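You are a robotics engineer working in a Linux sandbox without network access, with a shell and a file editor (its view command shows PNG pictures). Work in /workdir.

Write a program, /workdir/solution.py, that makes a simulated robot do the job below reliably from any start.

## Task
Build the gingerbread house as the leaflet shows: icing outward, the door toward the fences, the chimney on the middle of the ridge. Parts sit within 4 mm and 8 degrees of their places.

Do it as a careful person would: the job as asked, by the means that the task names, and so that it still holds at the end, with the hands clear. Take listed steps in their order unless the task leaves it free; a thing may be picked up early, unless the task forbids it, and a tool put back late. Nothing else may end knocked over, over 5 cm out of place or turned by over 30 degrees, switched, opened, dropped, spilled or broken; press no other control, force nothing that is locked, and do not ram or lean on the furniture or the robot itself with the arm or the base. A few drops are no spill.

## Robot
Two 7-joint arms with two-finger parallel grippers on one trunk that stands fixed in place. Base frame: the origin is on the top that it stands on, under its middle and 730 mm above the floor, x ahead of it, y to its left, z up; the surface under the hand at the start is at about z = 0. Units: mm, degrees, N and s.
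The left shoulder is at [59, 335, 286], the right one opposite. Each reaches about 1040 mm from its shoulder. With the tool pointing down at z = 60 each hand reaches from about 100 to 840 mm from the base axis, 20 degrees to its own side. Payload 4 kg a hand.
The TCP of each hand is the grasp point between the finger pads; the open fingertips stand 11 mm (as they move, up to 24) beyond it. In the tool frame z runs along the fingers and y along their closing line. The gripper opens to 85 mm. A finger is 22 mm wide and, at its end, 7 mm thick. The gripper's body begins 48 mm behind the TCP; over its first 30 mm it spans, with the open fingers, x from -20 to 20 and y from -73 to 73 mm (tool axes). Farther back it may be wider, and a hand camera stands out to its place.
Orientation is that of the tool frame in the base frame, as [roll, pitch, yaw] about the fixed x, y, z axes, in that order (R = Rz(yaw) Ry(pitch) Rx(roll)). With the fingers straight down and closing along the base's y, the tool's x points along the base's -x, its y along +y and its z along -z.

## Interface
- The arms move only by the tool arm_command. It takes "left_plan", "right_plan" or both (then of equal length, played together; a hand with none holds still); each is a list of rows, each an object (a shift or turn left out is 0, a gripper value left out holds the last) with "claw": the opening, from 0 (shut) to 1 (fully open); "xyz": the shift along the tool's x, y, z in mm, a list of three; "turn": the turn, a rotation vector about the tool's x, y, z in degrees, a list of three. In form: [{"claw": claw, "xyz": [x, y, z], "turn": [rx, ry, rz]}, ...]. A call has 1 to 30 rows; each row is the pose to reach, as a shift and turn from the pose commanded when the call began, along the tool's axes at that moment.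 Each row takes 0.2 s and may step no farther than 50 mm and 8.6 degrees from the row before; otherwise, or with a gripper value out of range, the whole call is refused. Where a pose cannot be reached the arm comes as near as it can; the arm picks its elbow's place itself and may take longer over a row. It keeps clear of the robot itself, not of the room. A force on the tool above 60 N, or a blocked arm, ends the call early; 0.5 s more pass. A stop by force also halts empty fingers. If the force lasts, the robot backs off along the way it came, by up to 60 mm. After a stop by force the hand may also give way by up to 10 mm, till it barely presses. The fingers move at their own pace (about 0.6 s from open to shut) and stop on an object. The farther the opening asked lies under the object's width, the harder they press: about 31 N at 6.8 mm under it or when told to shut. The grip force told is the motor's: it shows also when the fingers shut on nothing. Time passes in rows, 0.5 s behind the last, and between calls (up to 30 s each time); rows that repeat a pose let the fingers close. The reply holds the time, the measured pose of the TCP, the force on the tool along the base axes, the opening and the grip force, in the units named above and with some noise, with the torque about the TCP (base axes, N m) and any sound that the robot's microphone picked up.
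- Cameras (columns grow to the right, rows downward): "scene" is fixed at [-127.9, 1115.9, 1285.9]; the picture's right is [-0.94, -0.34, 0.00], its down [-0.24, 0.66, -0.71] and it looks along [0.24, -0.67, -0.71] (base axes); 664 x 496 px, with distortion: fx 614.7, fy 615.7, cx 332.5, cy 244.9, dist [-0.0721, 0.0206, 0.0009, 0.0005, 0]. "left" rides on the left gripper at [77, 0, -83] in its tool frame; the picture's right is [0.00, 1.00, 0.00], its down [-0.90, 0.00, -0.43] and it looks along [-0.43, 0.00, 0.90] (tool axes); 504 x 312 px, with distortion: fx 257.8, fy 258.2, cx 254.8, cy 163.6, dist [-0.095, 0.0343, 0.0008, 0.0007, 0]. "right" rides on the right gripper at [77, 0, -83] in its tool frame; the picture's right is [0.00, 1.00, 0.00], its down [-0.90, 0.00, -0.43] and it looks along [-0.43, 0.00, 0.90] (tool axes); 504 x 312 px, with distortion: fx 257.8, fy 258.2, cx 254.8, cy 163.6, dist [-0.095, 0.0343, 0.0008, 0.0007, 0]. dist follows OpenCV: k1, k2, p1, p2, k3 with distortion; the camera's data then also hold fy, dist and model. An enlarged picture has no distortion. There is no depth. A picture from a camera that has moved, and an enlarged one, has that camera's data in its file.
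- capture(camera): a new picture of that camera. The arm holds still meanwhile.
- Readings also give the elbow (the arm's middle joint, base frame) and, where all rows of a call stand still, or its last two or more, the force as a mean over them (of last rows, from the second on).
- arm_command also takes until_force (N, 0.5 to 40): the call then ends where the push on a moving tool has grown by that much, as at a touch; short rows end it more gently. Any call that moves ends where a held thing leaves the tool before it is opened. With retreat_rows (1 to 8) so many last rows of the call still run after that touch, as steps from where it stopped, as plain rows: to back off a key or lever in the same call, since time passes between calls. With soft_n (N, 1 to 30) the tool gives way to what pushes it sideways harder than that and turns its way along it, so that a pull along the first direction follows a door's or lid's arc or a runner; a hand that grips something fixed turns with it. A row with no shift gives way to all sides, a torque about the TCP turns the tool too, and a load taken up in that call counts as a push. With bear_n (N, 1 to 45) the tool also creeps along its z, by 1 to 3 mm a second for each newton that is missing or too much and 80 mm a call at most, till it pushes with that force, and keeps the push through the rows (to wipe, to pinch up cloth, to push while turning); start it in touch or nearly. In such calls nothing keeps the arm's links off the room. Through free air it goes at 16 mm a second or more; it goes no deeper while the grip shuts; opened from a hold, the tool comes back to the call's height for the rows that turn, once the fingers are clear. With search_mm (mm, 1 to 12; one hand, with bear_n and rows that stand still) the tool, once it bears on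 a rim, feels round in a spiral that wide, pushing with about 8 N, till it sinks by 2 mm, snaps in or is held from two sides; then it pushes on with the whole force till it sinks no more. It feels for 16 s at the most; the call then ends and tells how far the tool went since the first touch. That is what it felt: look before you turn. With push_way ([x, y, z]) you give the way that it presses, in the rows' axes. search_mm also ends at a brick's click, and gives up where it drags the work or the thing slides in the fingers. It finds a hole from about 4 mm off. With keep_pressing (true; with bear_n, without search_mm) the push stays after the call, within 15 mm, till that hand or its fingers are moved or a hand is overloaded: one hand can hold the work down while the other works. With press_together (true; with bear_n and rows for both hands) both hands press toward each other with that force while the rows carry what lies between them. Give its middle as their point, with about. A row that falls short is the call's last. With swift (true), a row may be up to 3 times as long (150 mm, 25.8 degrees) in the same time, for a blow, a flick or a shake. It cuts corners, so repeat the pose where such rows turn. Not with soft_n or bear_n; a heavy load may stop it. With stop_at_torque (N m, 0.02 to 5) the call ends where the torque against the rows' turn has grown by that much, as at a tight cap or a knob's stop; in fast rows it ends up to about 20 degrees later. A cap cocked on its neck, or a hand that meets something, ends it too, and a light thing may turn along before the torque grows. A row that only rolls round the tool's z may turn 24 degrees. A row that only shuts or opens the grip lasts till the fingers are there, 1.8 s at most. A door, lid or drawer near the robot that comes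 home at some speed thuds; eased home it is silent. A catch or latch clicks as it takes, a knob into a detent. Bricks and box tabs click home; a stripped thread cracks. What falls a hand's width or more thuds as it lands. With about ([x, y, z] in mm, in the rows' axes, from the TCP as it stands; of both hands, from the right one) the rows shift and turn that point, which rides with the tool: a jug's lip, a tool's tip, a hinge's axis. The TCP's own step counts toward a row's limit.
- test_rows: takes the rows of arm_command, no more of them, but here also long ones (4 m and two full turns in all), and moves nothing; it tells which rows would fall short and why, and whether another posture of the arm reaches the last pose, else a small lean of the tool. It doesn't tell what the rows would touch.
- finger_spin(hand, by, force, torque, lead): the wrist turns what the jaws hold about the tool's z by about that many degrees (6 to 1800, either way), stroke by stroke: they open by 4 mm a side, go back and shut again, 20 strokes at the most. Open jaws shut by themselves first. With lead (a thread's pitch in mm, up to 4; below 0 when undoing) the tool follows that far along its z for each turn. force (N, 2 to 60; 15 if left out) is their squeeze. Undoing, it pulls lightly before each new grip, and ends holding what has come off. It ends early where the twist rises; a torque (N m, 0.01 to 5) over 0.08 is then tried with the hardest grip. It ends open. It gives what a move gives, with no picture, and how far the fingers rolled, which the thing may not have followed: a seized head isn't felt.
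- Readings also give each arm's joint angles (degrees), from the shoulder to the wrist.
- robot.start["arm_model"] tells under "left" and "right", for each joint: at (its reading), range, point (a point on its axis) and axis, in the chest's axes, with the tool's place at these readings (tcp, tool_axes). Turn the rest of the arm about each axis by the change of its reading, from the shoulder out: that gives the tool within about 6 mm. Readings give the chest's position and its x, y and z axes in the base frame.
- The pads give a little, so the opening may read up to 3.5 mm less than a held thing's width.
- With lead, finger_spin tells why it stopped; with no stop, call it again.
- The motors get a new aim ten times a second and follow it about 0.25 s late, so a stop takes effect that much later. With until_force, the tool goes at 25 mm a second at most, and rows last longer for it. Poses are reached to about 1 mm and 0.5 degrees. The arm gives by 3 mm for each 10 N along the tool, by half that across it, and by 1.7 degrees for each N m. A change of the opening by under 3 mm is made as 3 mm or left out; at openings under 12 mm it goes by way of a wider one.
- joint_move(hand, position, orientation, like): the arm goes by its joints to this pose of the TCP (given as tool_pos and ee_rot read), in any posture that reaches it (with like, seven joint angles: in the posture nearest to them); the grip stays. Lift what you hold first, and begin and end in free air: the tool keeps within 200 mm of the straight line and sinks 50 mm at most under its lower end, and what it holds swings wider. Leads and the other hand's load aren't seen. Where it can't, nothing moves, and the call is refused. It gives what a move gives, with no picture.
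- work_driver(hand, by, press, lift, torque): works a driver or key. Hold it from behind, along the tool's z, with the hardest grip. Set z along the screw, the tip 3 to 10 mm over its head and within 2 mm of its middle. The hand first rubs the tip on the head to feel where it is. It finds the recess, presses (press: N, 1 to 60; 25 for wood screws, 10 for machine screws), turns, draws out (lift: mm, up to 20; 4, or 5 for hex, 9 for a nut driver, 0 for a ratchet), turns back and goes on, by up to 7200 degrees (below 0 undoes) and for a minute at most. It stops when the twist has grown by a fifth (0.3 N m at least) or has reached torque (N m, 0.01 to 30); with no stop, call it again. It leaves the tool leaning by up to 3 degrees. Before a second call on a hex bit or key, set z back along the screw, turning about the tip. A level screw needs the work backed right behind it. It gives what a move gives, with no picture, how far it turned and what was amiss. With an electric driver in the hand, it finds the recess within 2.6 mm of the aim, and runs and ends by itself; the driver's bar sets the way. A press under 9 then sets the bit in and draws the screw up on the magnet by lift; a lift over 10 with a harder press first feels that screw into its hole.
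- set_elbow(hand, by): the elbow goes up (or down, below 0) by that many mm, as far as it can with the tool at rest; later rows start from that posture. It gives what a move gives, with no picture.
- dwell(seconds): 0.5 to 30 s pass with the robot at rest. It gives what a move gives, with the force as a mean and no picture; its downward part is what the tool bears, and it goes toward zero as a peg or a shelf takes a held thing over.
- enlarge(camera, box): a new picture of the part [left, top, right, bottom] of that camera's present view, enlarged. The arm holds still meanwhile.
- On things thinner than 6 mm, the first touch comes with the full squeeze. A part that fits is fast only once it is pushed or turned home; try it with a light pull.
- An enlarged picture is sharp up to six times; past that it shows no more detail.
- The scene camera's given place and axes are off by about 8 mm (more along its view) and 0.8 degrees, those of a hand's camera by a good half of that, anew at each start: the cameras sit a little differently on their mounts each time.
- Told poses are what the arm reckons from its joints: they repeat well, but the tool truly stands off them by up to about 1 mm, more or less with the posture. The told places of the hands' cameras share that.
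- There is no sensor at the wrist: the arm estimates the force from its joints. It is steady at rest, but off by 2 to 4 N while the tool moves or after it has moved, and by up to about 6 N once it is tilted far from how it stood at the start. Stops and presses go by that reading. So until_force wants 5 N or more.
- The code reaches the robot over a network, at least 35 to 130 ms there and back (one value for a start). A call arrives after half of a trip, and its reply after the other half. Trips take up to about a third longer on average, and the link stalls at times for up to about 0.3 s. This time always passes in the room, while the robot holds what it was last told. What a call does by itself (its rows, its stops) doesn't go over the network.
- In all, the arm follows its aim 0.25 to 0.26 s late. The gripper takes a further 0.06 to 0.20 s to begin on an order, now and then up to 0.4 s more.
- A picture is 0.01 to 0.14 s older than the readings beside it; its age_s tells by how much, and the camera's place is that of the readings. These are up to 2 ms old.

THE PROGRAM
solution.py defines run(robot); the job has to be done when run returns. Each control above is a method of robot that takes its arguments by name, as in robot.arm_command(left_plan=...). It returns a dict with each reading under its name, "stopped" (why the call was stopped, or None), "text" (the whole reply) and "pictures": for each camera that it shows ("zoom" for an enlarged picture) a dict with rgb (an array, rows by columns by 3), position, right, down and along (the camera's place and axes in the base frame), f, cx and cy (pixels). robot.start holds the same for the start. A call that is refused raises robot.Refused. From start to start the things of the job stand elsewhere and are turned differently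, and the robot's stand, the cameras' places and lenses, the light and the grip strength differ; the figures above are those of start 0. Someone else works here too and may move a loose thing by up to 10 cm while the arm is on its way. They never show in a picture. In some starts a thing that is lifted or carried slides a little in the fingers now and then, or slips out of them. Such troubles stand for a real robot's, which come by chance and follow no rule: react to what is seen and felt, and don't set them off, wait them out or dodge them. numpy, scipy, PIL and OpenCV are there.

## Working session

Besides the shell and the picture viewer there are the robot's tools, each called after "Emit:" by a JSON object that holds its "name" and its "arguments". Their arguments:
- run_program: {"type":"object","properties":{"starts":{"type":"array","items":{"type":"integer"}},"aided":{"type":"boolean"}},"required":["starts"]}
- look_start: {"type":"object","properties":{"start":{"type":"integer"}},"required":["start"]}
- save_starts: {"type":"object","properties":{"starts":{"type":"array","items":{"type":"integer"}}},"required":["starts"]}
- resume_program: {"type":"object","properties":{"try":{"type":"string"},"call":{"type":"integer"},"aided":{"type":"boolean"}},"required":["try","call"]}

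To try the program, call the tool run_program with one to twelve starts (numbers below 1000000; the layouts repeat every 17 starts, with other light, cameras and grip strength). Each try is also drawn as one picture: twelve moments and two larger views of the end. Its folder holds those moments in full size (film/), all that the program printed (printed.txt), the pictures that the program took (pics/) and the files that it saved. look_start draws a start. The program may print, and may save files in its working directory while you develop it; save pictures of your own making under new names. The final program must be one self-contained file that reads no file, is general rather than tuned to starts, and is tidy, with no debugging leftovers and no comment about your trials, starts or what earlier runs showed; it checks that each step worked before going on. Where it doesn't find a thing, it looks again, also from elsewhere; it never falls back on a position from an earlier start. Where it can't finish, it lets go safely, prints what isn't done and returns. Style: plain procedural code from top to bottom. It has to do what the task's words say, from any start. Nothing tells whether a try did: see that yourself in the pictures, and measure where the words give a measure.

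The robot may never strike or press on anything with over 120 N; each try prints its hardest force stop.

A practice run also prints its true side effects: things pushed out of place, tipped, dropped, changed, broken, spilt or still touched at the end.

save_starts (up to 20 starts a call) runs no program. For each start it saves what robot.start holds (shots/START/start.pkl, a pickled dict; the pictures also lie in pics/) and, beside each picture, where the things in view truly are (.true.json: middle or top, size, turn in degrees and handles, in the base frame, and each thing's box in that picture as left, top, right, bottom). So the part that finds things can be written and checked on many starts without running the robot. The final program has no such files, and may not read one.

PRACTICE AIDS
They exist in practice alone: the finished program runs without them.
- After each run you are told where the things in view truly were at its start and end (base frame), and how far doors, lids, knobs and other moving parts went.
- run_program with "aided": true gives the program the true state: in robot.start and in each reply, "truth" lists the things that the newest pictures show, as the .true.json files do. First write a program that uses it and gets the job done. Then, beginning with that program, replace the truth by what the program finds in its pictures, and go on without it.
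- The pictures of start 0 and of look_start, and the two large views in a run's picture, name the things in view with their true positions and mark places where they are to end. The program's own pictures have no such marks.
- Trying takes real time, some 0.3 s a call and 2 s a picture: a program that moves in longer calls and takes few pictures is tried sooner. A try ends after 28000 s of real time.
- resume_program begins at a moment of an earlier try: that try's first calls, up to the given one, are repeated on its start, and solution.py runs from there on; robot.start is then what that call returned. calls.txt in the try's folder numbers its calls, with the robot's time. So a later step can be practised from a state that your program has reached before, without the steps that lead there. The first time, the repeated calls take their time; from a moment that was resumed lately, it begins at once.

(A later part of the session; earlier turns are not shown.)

Emit:
{"name": "run_program", "arguments": {"starts": [2006,2007,2008,2009,2010,2011,2012,2013,2014,2015]}}

```text
start 2006: the program ran to its end; ended at 918 s after 540 calls; force stops 0; side effects: none; picture: runs/034_start2006/film.png
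truly, at the start (base frame, mm): door gable middle [470.0, 240.0, 76.0], turned -90.0 degrees; window gable middle [472.0, -300.0, 76.0], turned -90.0 degrees; gingerbread wall middle [412.0, 230.0, 49.0], turned -90.0 degrees; gingerbread wall middle [412.0, -290.0, 49.0], turned -90.0 degrees; gingerbread fir middle [357.0, 290.0, 53.0], turned -90.0 degrees; gingerbread fir middle [357.0, -350.0, 53.0], turned -90.0 degrees; gingerbread fence middle [357.0, 180.0, 32.0], turned -90.0 degrees; gingerbread fence middle [357.0, -240.0, 32.0], turned -90.0 degrees; gingerbread roof middle [220.0, 216.0, 25.0], turned 135.0 degrees; gingerbread roof middle [220.0, -282.0, 25.0], turned -8.0 degrees; gingerbread chimney middle [181.0, 346.0, 17.0], turned 172.0 degrees; candy lamp middle [267.0, -385.0, 50.0], turned -90.0 degrees; red t-shirt middle [669.0, -317.0, 31.0], its own corners (two of the hem, then the upper outer ends) [[646.0, -346.0, 1.0], [654.0, -283.0, 1.0], [645.0, -230.0, 1.0], [707.0, -356.0, 1.0]], the middle of its top edge [681.0, -295.0, 58.0], 20% lying open; gingerbread leaflet middle [640.0, 44.0, 133.0], turned -97.0 degrees; slotted base middle [332.0, -30.0, 23.0], turned -90.0 degrees; pastry board middle [357.0, -30.0, 13.0], turned -90.0 degrees
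truly, at the end (base frame, mm): door gable middle [315.0, -30.0, 84.0], turned -90.0 degrees; window gable middle [417.0, -30.0, 84.0], turned 90.0 degrees; gingerbread wall middle [367.0, 26.0, 57.0], turned 180.0 degrees; gingerbread wall middle [368.0, -86.0, 57.0], turned 0.0 degrees; gingerbread fir middle [282.0, 68.0, 61.0], turned -90.0 degrees; gingerbread fir middle [282.0, -128.0, 61.0], turned -90.0 degrees; gingerbread fence middle [245.0, 25.0, 40.0], turned -90.0 degrees; gingerbread fence middle [245.0, -85.0, 40.0], turned -90.0 degrees; gingerbread roof middle [367.0, 14.0, 127.0], turned 90.0 degrees; gingerbread roof middle [369.0, -74.0, 127.0], turned -90.0 degrees; gingerbread chimney middle [367.0, -30.0, 170.0], turned 90.0 degrees; candy lamp middle [279.0, 10.0, 58.0], turned 29.0 degrees; spider plant middle [590.0, 636.0, 376.0], turned -90.0 degrees
The house is built.

start 2007: the program ran to its end; ended at 890 s after 569 calls; force stops 0; side effects: none; picture: runs/034_start2007/film.png
truly, at the start (base frame, mm): door gable middle [470.0, 240.0, 76.0], turned -90.0 degrees; window gable middle [472.0, -300.0, 76.0], turned -90.0 degrees; gingerbread wall middle [412.0, 230.0, 49.0], turned -90.0 degrees; gingerbread wall middle [412.0, -290.0, 49.0], turned -90.0 degrees; gingerbread fir middle [357.0, 290.0, 53.0], turned -90.0 degrees; gingerbread fir middle [357.0, -350.0, 53.0], turned -90.0 degrees; gingerbread fence middle [357.0, 180.0, 32.0], turned -90.0 degrees; gingerbread fence middle [357.0, -240.0, 32.0], turned -90.0 degrees; gingerbread roof middle [260.0, 180.0, 25.0], turned 85.0 degrees; gingerbread roof middle [222.0, -282.0, 25.0], turned -125.0 degrees; gingerbread chimney middle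 [359.0, 350.0, 36.0], turned -33.0 degrees; candy lamp middle [267.0, -385.0, 50.0], turned -90.0 degrees; gingerbread leaflet middle [638.0, -24.0, 133.0], turned -85.0 degrees; slotted base middle [332.0, -30.0, 23.0], turned -90.0 degrees; pastry board middle [357.0, -30.0, 13.0], turned -90.0 degrees; red t-shirt middle [669.0, -317.0, 31.0], its own corners (two of the hem, then the upper outer ends) [[646.0, -346.0, 1.0], [654.0, -283.0, 1.0], [646.0, -230.0, 6.0], [707.0, -356.0, 1.0]], the middle of its top edge [681.0, -296.0, 58.0], 19% lying open
truly, at the end (base frame, mm): door gable middle [316.0, -30.0, 84.0], turned -90.0 degrees; window gable middle [417.0, -30.0, 84.0], turned 90.0 degrees; gingerbread wall middle [367.0, 26.0, 57.0], turned 180.0 degrees; gingerbread wall middle [368.0, -86.0, 57.0], turned 0.0 degrees; gingerbread fir middle [282.0, 68.0, 61.0], turned -90.0 degrees; gingerbread fir middle [282.0, -128.0, 61.0], turned -90.0 degrees; gingerbread fence middle [245.0, 26.0, 40.0], turned -89.0 degrees; gingerbread fence middle [245.0, -85.0, 40.0], turned -90.0 degrees; gingerbread roof middle [367.0, 14.0, 127.0], turned 90.0 degrees; gingerbread roof middle [367.0, -74.0, 127.0], turned -90.0 degrees; gingerbread chimney middle [367.0, -30.0, 170.0], turned -90.0 degrees; candy lamp middle [279.0, 10.0, 58.0], turned 30.0 degrees; spider plant middle [590.0, 636.0, 376.0], turned -90.0 degrees
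truly, parts that move: top right linen drawer slides from 0 (shut) to 304 (open) mm: 0 at the start, 0 to 0 on the way, 0 at the end; high right linen drawer slides from 0 (shut) to 304 (open) mm: 0 at the start, 0 to 0 on the way, 0 at the end
chimney: the fingers missed it
The house is built.

start 2008: the program ran to its end; ended at 898 s after 555 calls; force stops 0; side effects: none; picture: runs/034_start2008/film.png
truly, at the start (base frame, mm): door gable middle [470.0, 240.0, 76.0], turned -90.0 degrees; window gable middle [472.0, -300.0, 76.0], turned -90.0 degrees; gingerbread wall middle [412.0, 230.0, 49.0], turned -90.0 degrees; gingerbread wall middle [412.0, -290.0, 49.0], turned -90.0 degrees; gingerbread fir middle [357.0, 290.0, 53.0], turned -90.0 degrees; gingerbread fir middle [357.0, -350.0, 53.0], turned -90.0 degrees; gingerbread fence middle [357.0, 180.0, 32.0], turned -90.0 degrees; gingerbread fence middle [357.0, -240.0, 32.0], turned -90.0 degrees; gingerbread roof middle [260.0, 171.0, 25.0], turned -81.0 degrees; gingerbread roof middle [202.0, -254.0, 24.0], turned 135.0 degrees; gingerbread chimney middle [375.0, 356.0, 36.0], turned -31.0 degrees; candy lamp middle [267.0, -385.0, 50.0], turned -90.0 degrees; red t-shirt middle [669.0, -317.0, 31.0], its own corners (two of the hem, then the upper outer ends) [[646.0, -346.0, 1.0], [654.0, -282.0, 1.0], [645.0, -230.0, 1.0], [707.0, -356.0, 1.0]], the middle of its top edge [681.0, -295.0, 58.0], 20% lying open; slotted base middle [332.0, -30.0, 23.0], turned -90.0 degrees; pastry board middle [357.0, -30.0, 13.0], turned -90.0 degrees; gingerbread leaflet middle [654.0, 13.0, 133.0], turned -94.0 degrees
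truly, at the end (base frame, mm): door gable middle [315.0, -30.0, 84.0], turned -90.0 degrees; window gable middle [417.0, -30.0, 84.0], turned 90.0 degrees; gingerbread wall middle [367.0, 26.0, 57.0], turned -180.0 degrees; gingerbread wall middle [368.0, -86.0, 57.0], turned 0.0 degrees; gingerbread fir middle [282.0, 68.0, 61.0], turned -91.0 degrees; gingerbread fir middle [282.0, -128.0, 61.0], turned -90.0 degrees; gingerbread fence middle [245.0, 25.0, 40.0], turned -90.0 degrees; gingerbread fence middle [245.0, -85.0, 40.0], turned -90.0 degrees; gingerbread roof middle [368.0, 14.0, 127.0], turned -90.0 degrees; gingerbread roof middle [368.0, -74.0, 127.0], turned -90.0 degrees; gingerbread chimney middle [367.0, -30.0, 171.0], turned -90.0 degrees; candy lamp middle [279.0, 10.0, 58.0], turned 30.0 degrees
truly, parts that move: top right linen drawer slides from 0 (shut) to 304 (open) mm: 0 at the start, 0 to 0 on the way, 0 at the end; high right linen drawer slides from 0 (shut) to 304 (open) mm: 0 at the start, 0 to 0 on the way, 0 at the end
right roof: it has been moved
The house is built.

start 2009: the program ran to its end; ended at 872 s after 528 calls; force stops 0; side effects: none; picture: runs/034_start2009/film.png
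truly, at the start (base frame, mm): door gable middle [470.0, 240.0, 76.0], turned -90.0 degrees; window gable middle [472.0, -300.0, 76.0], turned -90.0 degrees; gingerbread wall middle [412.0, 230.0, 49.0], turned -90.0 degrees; gingerbread wall middle [412.0, -290.0, 49.0], turned -90.0 degrees; gingerbread fir middle [357.0, 290.0, 53.0], turned -90.0 degrees; gingerbread fir middle [357.0, -350.0, 53.0], turned -90.0 degrees; gingerbread fence middle [357.0, 180.0, 32.0], turned -90.0 degrees; gingerbread fence middle [357.0, -240.0, 32.0], turned -90.0 degrees; gingerbread roof middle [212.0, 216.0, 25.0], turned 158.0 degrees; gingerbread roof middle [230.0, -267.0, 25.0], turned -110.0 degrees; gingerbread chimney middle [357.0, 361.0, 36.0], turned 62.0 degrees; candy lamp middle [267.0, -385.0, 50.0], turned -90.0 degrees; slotted base middle [332.0, -30.0, 23.0], turned -90.0 degrees; pastry board middle [357.0, -30.0, 13.0], turned -90.0 degrees; gingerbread leaflet middle [649.0, -31.0, 133.0], turned -88.0 degrees; red t-shirt middle [669.0, -317.0, 31.0], its own corners (two of the hem, then the upper outer ends) [[646.0, -346.0, 1.0], [654.0, -283.0, 1.0], [645.0, -230.0, 4.0], [707.0, -356.0, 1.0]], the middle of its top edge [681.0, -296.0, 58.0], 19% lying open
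truly, at the end (base frame, mm): door gable middle [315.0, -30.0, 84.0], turned -90.0 degrees; window gable middle [417.0, -30.0, 84.0], turned 90.0 degrees; gingerbread wall middle [367.0, -86.0, 57.0], turned 0.0 degrees; gingerbread fir middle [282.0, 67.0, 61.0], turned -90.0 degrees; gingerbread fir middle [282.0, -128.0, 61.0], turned -90.0 degrees; gingerbread fence middle [245.0, 24.0, 40.0], turned -90.0 degrees; gingerbread fence middle [245.0, -85.0, 40.0], turned -90.0 degrees; gingerbread roof middle [368.0, 14.0, 127.0], turned 90.0 degrees; gingerbread roof middle [367.0, -74.0, 127.0], turned -90.0 degrees; gingerbread chimney middle [367.0, -30.0, 170.0], turned 90.0 degrees; candy lamp middle [279.0, 10.0, 58.0], turned 30.0 degrees
truly, parts that move: top right linen drawer slides from 0 (shut) to 304 (open) mm: 0 at the start, 0 to 0 on the way, 0 at the end; high right linen drawer slides from 0 (shut) to 304 (open) mm: 0 at the start, 0 to 0 on the way, 0 at the end
The house is built.

start 2010: the program ran to its end; ended at 853 s after 550 calls; force stops 0; side effects: none; picture: runs/034_start2010/film.png
truly, at the start (base frame, mm): door gable middle [470.0, 240.0, 76.0], turned -90.0 degrees; window gable middle [472.0, -300.0, 76.0], turned -90.0 degrees; gingerbread wall middle [412.0, 230.0, 49.0], turned -90.0 degrees; gingerbread wall middle [412.0, -290.0, 49.0], turned -90.0 degrees; gingerbread fir middle [357.0, 290.0, 53.0], turned -90.0 degrees; gingerbread fir middle [357.0, -350.0, 53.0], turned -90.0 degrees; gingerbread fence middle [357.0, 180.0, 32.0], turned -90.0 degrees; gingerbread fence middle [357.0, -240.0, 32.0], turned -90.0 degrees; gingerbread roof middle [201.0, 233.0, 24.0], turned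 -66.0 degrees; gingerbread roof middle [250.0, -274.0, 25.0], turned 45.0 degrees; gingerbread chimney middle [262.0, 356.0, 36.0], turned 165.0 degrees; red t-shirt middle [669.0, -317.0, 31.0], its own corners (two of the hem, then the upper outer ends) [[646.0, -346.0, 1.0], [654.0, -283.0, 1.0], [645.0, -230.0, 5.0], [707.0, -356.0, 1.0]], the middle of its top edge [682.0, -296.0, 58.0], 19% lying open; gingerbread leaflet middle [666.0, -17.0, 133.0], turned -88.0 degrees; slotted base middle [332.0, -30.0, 23.0], turned -90.0 degrees; pastry board middle [357.0, -30.0, 13.0], turned -90.0 degrees; folded blue t-shirt middle [652.0, -568.0, 31.0], turned -90.0 degrees
truly, at the end (base frame, mm): door gable middle [315.0, -29.0, 84.0], turned -90.0 degrees; window gable middle [417.0, -30.0, 84.0], turned 90.0 degrees; gingerbread wall middle [367.0, 26.0, 57.0], turned 180.0 degrees; gingerbread wall middle [368.0, -86.0, 57.0], turned 0.0 degrees; gingerbread fir middle [282.0, 69.0, 61.0], turned -90.0 degrees; gingerbread fir middle [282.0, -128.0, 61.0], turned -90.0 degrees; gingerbread fence middle [245.0, 25.0, 40.0], turned -90.0 degrees; gingerbread fence middle [245.0, -85.0, 40.0], turned -90.0 degrees; gingerbread roof middle [367.0, 14.0, 127.0], turned -91.0 degrees; gingerbread roof middle [367.0, -74.0, 127.0], turned 89.0 degrees; gingerbread chimney middle [368.0, -32.0, 170.0], turned 89.0 degrees; candy lamp middle [279.0, 10.0, 58.0], turned 28.0 degrees; spider plant middle [590.0, 636.0, 376.0], turned -90.0 degrees
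truly, parts that move: top right linen drawer slides from 0 (shut) to 304 (open) mm: 0 at the start, 0 to 0 on the way, 0 at the end
left roof: it slipped out of the fingers
The house is built.

start 2011: the program ran to its end; ended at 885 s after 541 calls; force stops 0; side effects: none; picture: runs/034_start2011/film.png
truly, at the start (base frame, mm): door gable middle [420.0, 240.0, 76.0], turned -90.0 degrees; window gable middle [422.0, -300.0, 76.0], turned -90.0 degrees; gingerbread wall middle [362.0, 230.0, 49.0], turned -90.0 degrees; gingerbread wall middle [362.0, -290.0, 49.0], turned -90.0 degrees; gingerbread fir middle [307.0, 290.0, 53.0], turned -90.0 degrees; gingerbread fir middle [307.0, -350.0, 53.0], turned -90.0 degrees; gingerbread fence middle [307.0, 180.0, 32.0], turned -90.0 degrees; gingerbread fence middle [307.0, -240.0, 32.0], turned -90.0 degrees; gingerbread roof middle [162.0, 184.0, 25.0], turned 9.0 degrees; gingerbread roof middle [217.0, -265.0, 25.0], turned 0.0 degrees; gingerbread chimney middle [132.0, 284.0, 17.0], turned -135.0 degrees; candy lamp middle [217.0, -385.0, 50.0], turned -90.0 degrees; gingerbread leaflet middle [596.0, 60.0, 133.0], turned -91.0 degrees; red t-shirt middle [619.0, -317.0, 31.0], its own corners (two of the hem, then the upper outer ends) [[596.0, -346.0, 1.0], [604.0, -283.0, 1.0], [595.0, -230.0, 1.0], [657.0, -356.0, 1.0]], the middle of its top edge [631.0, -295.0, 58.0], 20% lying open; slotted base middle [282.0, -30.0, 23.0], turned -90.0 degrees; pastry board middle [307.0, -30.0, 13.0], turned -90.0 degrees
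truly, at the end (base frame, mm): door gable middle [265.0, -30.0, 84.0], turned -90.0 degrees; window gable middle [367.0, -30.0, 84.0], turned 90.0 degrees; gingerbread wall middle [318.0, -87.0, 57.0], turned 0.0 degrees; gingerbread fir middle [232.0, 68.0, 61.0], turned -90.0 degrees; gingerbread fir middle [232.0, -128.0, 61.0], turned 89.0 degrees; gingerbread fence middle [195.0, 25.0, 40.0], turned -90.0 degrees; gingerbread fence middle [195.0, -85.0, 40.0], turned -90.0 degrees; gingerbread roof middle [318.0, 14.0, 127.0], turned -90.0 degrees; gingerbread roof middle [317.0, -74.0, 127.0], turned 90.0 degrees; gingerbread chimney middle [316.0, -30.0, 169.0], turned 90.0 degrees; candy lamp middle [229.0, 10.0, 58.0], turned 60.0 degrees; spider plant middle [540.0, 636.0, 376.0], turned -90.0 degrees
truly, parts that move: top right linen drawer slides from 0 (shut) to 304 (open) mm: 0 at the start, 0 to 0 on the way, 0 at the end
The house is built.

start 2012: the program ran to its end; ended at 812 s after 527 calls; force stops 0; side effects: none; picture: runs/034_start2012/film.png
truly, at the start (base frame, mm): door gable middle [470.0, 240.0, 76.0], turned -90.0 degrees; window gable middle [472.0, -300.0, 76.0], turned -90.0 degrees; gingerbread wall middle [412.0, 230.0, 49.0], turned -90.0 degrees; gingerbread wall middle [412.0, -290.0, 49.0], turned -90.0 degrees; gingerbread fir middle [357.0, 290.0, 53.0], turned -90.0 degrees; gingerbread fir middle [357.0, -350.0, 53.0], turned -90.0 degrees; gingerbread fence middle [357.0, 180.0, 32.0], turned -90.0 degrees; gingerbread fence middle [357.0, -240.0, 32.0], turned -90.0 degrees; gingerbread roof middle [267.0, 205.0, 25.0], turned 0.0 degrees; gingerbread roof middle [212.0,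 -259.0, 25.0], turned -172.0 degrees; gingerbread chimney middle [302.0, 321.0, 36.0], turned -66.0 degrees; candy lamp middle [267.0, -385.0, 50.0], turned -90.0 degrees; gingerbread leaflet middle [637.0, 102.0, 133.0], turned -96.0 degrees; red t-shirt middle [669.0, -317.0, 31.0], its own corners (two of the hem, then the upper outer ends) [[646.0, -346.0, 1.0], [654.0, -283.0, 1.0], [645.0, -230.0, 1.0], [707.0, -356.0, 1.0]], the middle of its top edge [681.0, -295.0, 58.0], 20% lying open; slotted base middle [332.0, -30.0, 23.0], turned -90.0 degrees; pastry board middle [357.0, -30.0, 13.0], turned -90.0 degrees
truly, at the end (base frame, mm): door gable middle [316.0, -30.0, 84.0], turned -90.0 degrees; window gable middle [417.0, -30.0, 84.0], turned 90.0 degrees; gingerbread wall middle [367.0, 26.0, 57.0], turned 180.0 degrees; gingerbread wall middle [367.0, -86.0, 57.0], turned 0.0 degrees; gingerbread fir middle [282.0, 67.0, 61.0], turned -91.0 degrees; gingerbread fir middle [282.0, -128.0, 61.0], turned -90.0 degrees; gingerbread fence middle [245.0, 25.0, 40.0], turned -90.0 degrees; gingerbread fence middle [245.0, -85.0, 40.0], turned -90.0 degrees; gingerbread roof middle [366.0, 14.0, 127.0], turned -90.0 degrees; gingerbread roof middle [367.0, -74.0, 127.0], turned 90.0 degrees; gingerbread chimney middle [367.0, -31.0, 170.0], turned -90.0 degrees; candy lamp middle [279.0, 10.0, 58.0], turned 29.0 degrees
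truly, parts that move: top right linen drawer slides from 0 (shut) to 304 (open) mm: 0 at the start, 0 to 0 on the way, 0 at the end
The house is built.

start 2013: the program ran to its end; ended at 833 s after 515 calls; force stops 0; side effects: none; picture: runs/034_start2013/film.png
truly, at the start (base frame, mm): door gable middle [470.0, 240.0, 76.0], turned -90.0 degrees; window gable middle [472.0, -300.0, 76.0], turned -90.0 degrees; gingerbread wall middle [412.0, 230.0, 49.0], turned -90.0 degrees; gingerbread wall middle [412.0, -290.0, 49.0], turned -90.0 degrees; gingerbread fir middle [357.0, 290.0, 53.0], turned -90.0 degrees; gingerbread fir middle [357.0, -350.0, 53.0], turned -90.0 degrees; gingerbread fence middle [357.0, 180.0, 32.0], turned -90.0 degrees; gingerbread fence middle [357.0, -240.0, 32.0], turned -90.0 degrees; gingerbread roof middle [214.0, 216.0, 25.0], turned 130.0 degrees; gingerbread roof middle [246.0, -250.0, 25.0], turned 118.0 degrees; gingerbread chimney middle [253.0, 351.0, 36.0], turned -168.0 degrees; candy lamp middle [267.0, -385.0, 50.0], turned -90.0 degrees; slotted base middle [332.0, -30.0, 23.0], turned -90.0 degrees; pastry board middle [357.0, -30.0, 13.0], turned -90.0 degrees; gingerbread leaflet middle [661.0, -37.0, 133.0], turned -87.0 degrees; red t-shirt middle [669.0, -317.0, 31.0], its own corners (two of the hem, then the upper outer ends) [[646.0, -346.0, 1.0], [654.0, -283.0, 1.0], [645.0, -230.0, 4.0], [707.0, -356.0, 1.0]], the middle of its top edge [681.0, -296.0, 58.0], 19% lying open
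truly, at the end (base frame, mm): door gable middle [315.0, -30.0, 84.0], turned -90.0 degrees; window gable middle [417.0, -30.0, 84.0], turned 90.0 degrees; gingerbread wall middle [367.0, 26.0, 57.0], turned -180.0 degrees; gingerbread wall middle [367.0, -86.0, 57.0], turned 0.0 degrees; gingerbread fir middle [282.0, 68.0, 61.0], turned -90.0 degrees; gingerbread fir middle [282.0, -128.0, 61.0], turned -89.0 degrees; gingerbread fence middle [245.0, 25.0, 40.0], turned -90.0 degrees; gingerbread fence middle [245.0, -85.0, 40.0], turned -91.0 degrees; gingerbread roof middle [367.0, 14.0, 127.0], turned 90.0 degrees; gingerbread roof middle [367.0, -74.0, 127.0], turned 90.0 degrees; gingerbread chimney middle [367.0, -30.0, 170.0], turned 90.0 degrees; candy lamp middle [279.0, 10.0, 58.0], turned 30.0 degrees; spider plant middle [590.0, 636.0, 376.0], turned -90.0 degrees
truly, parts that move: top right linen drawer slides from 0 (shut) to 304 (open) mm: 0 at the start, 0 to 0 on the way, 0 at the end
The house is built.

start 2014: the program ran to its end; ended at 960 s after 580 calls; force stops 0; side effects: none; picture: runs/034_start2014/film.png
truly, at the start (base frame, mm): door gable middle [470.0, 240.0, 76.0], turned -90.0 degrees; window gable middle [472.0, -300.0, 76.0], turned -90.0 degrees; gingerbread wall middle [412.0, 230.0, 49.0], turned -90.0 degrees; gingerbread wall middle [412.0, -290.0, 49.0], turned -90.0 degrees; gingerbread fir middle [357.0, 290.0, 53.0], turned -90.0 degrees; gingerbread fir middle [357.0, -350.0, 53.0], turned -90.0 degrees; gingerbread fence middle [357.0, 180.0, 32.0], turned -90.0 degrees; gingerbread fence middle [357.0, -240.0, 32.0], turned -90.0 degrees; gingerbread roof middle [261.0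, 239.0, 25.0], turned -87.0 degrees; gingerbread roof middle [252.0, -262.0, 25.0], turned -166.0 degrees; gingerbread chimney middle [224.0, 150.0, 36.0], turned -95.0 degrees; candy lamp middle [267.0, -385.0, 50.0], turned -90.0 degrees; red t-shirt middle [669.0, -317.0, 31.0], its own corners (two of the hem, then the upper outer ends) [[646.0, -346.0, 1.0], [654.0, -283.0, 1.0], [645.0, -230.0, 1.0], [707.0, -356.0, 1.0]], the middle of its top edge [681.0, -295.0, 58.0], 20% lying open; gingerbread leaflet middle [650.0, 56.0, 133.0], turned -97.0 degrees; pastry board middle [357.0, -30.0, 13.0], turned -90.0 degrees; slotted base middle [332.0, -30.0, 23.0], turned -90.0 degrees
truly, at the end (base frame, mm): door gable middle [315.0, -31.0, 84.0], turned -90.0 degrees; window gable middle [417.0, -30.0, 84.0], turned 90.0 degrees; gingerbread wall middle [367.0, 26.0, 57.0], turned 180.0 degrees; gingerbread wall middle [367.0, -86.0, 57.0], turned 0.0 degrees; gingerbread fir middle [282.0, 68.0, 61.0], turned -90.0 degrees; gingerbread fir middle [282.0, -128.0, 61.0], turned -90.0 degrees; gingerbread fence middle [245.0, 25.0, 40.0], turned -90.0 degrees; gingerbread fence middle [245.0, -85.0, 40.0], turned -90.0 degrees; gingerbread roof middle [367.0, 14.0, 127.0], turned -89.0 degrees; gingerbread roof middle [366.0, -74.0, 127.0], turned -89.0 degrees; gingerbread chimney middle [367.0, -30.0, 170.0], turned -89.0 degrees; candy lamp middle [279.0, 10.0, 58.0], turned 29.0 degrees; spider plant middle [590.0, 636.0, 376.0], turned -90.0 degrees
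truly, parts that move: top right linen drawer slides from 0 (shut) to 304 (open) mm: 0 at the start, 0 to 0 on the way, 0 at the end
The house is built.

start 2015: the program ran to its end; ended at 849 s after 520 calls; force stops 0; side effects: none; picture: runs/034_start2015/film.png
truly, at the start (base frame, mm): door gable middle [470.0, 240.0, 76.0], turned -90.0 degrees; window gable middle [472.0, -300.0, 76.0], turned -90.0 degrees; gingerbread wall middle [412.0, 230.0, 49.0], turned -90.0 degrees; gingerbread wall middle [412.0, -290.0, 49.0], turned -90.0 degrees; gingerbread fir middle [357.0, 290.0, 53.0], turned -90.0 degrees; gingerbread fir middle [357.0, -350.0, 53.0], turned -90.0 degrees; gingerbread fence middle [357.0, 180.0, 32.0], turned -90.0 degrees; gingerbread fence middle [357.0, -240.0, 32.0], turned -90.0 degrees; gingerbread roof middle [214.0, 225.0, 25.0], turned 90.0 degrees; gingerbread roof middle [267.0, -265.0, 25.0], turned 0.0 degrees; gingerbread chimney middle [398.0, 353.0, 36.0], turned 156.0 degrees; candy lamp middle [267.0, -385.0, 50.0], turned -90.0 degrees; gingerbread leaflet middle [632.0, 109.0, 133.0], turned -87.0 degrees; slotted base middle [332.0, -30.0, 23.0], turned -90.0 degrees; pastry board middle [357.0, -30.0, 13.0], turned -90.0 degrees; red t-shirt middle [669.0, -317.0, 31.0], its own corners (two of the hem, then the upper outer ends) [[646.0, -346.0, 1.0], [654.0, -282.0, 1.0], [645.0, -230.0, 1.0], [707.0, -356.0, 1.0]], the middle of its top edge [681.0, -295.0, 58.0], 20% lying open
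truly, at the end (base frame, mm): door gable middle [316.0, -30.0, 84.0], turned -90.0 degrees; window gable middle [417.0, -30.0, 84.0], turned 90.0 degrees; gingerbread wall middle [368.0, 26.0, 57.0], turned -180.0 degrees; gingerbread wall middle [367.0, -87.0, 57.0], turned 0.0 degrees; gingerbread fir middle [282.0, 69.0, 61.0], turned -90.0 degrees; gingerbread fir middle [282.0, -128.0, 61.0], turned -90.0 degrees; gingerbread fence middle [245.0, 26.0, 40.0], turned -90.0 degrees; gingerbread fence middle [245.0, -84.0, 40.0], turned -90.0 degrees; gingerbread roof middle [368.0, 14.0, 127.0], turned 90.0 degrees; gingerbread roof middle [367.0, -74.0, 127.0], turned 90.0 degrees; gingerbread chimney middle [368.0, -30.0, 170.0], turned 90.0 degrees; candy lamp middle [279.0, 10.0, 58.0], turned 32.0 degrees
truly, parts that move: top right linen drawer slides from 0 (shut) to 304 (open) mm: 0 at the start, 0 to 0 on the way, 0 at the end
The house is built.
```

```bash
cd /workdir && cp solution.py dev/final_v2.py && md5sum solution.py && python3 - <<'E'
import glob,cv2,numpy as np
rows=[]
for s in (2009,2011):
    p=sorted(glob.glob(f'runs/034_start{s}/pics/*.png'))[-4:]
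    print([x.split('/')[-1] for x in p])
    rows.append(np.hstack([cv2.resize(cv2.imread(x),(380,380)) for x in p]))
cv2.imwrite('/tmp/m.png',np.vstack(rows))
E
ls runs/034_start2007; ls runs/034_start2007/pics | wc -l
```

```text
1e3b419e67b18ca386e4b57b6e14e757  solution.py
['564_zoom.png', '566_zoom.png', '571_zoom.png', '573_zoom.png']
['579_zoom.png', '581_zoom.png', '585_zoom.png', '587_zoom.png']
calls.txt
film
film.png
pics
printed.txt
solution.py
464
```

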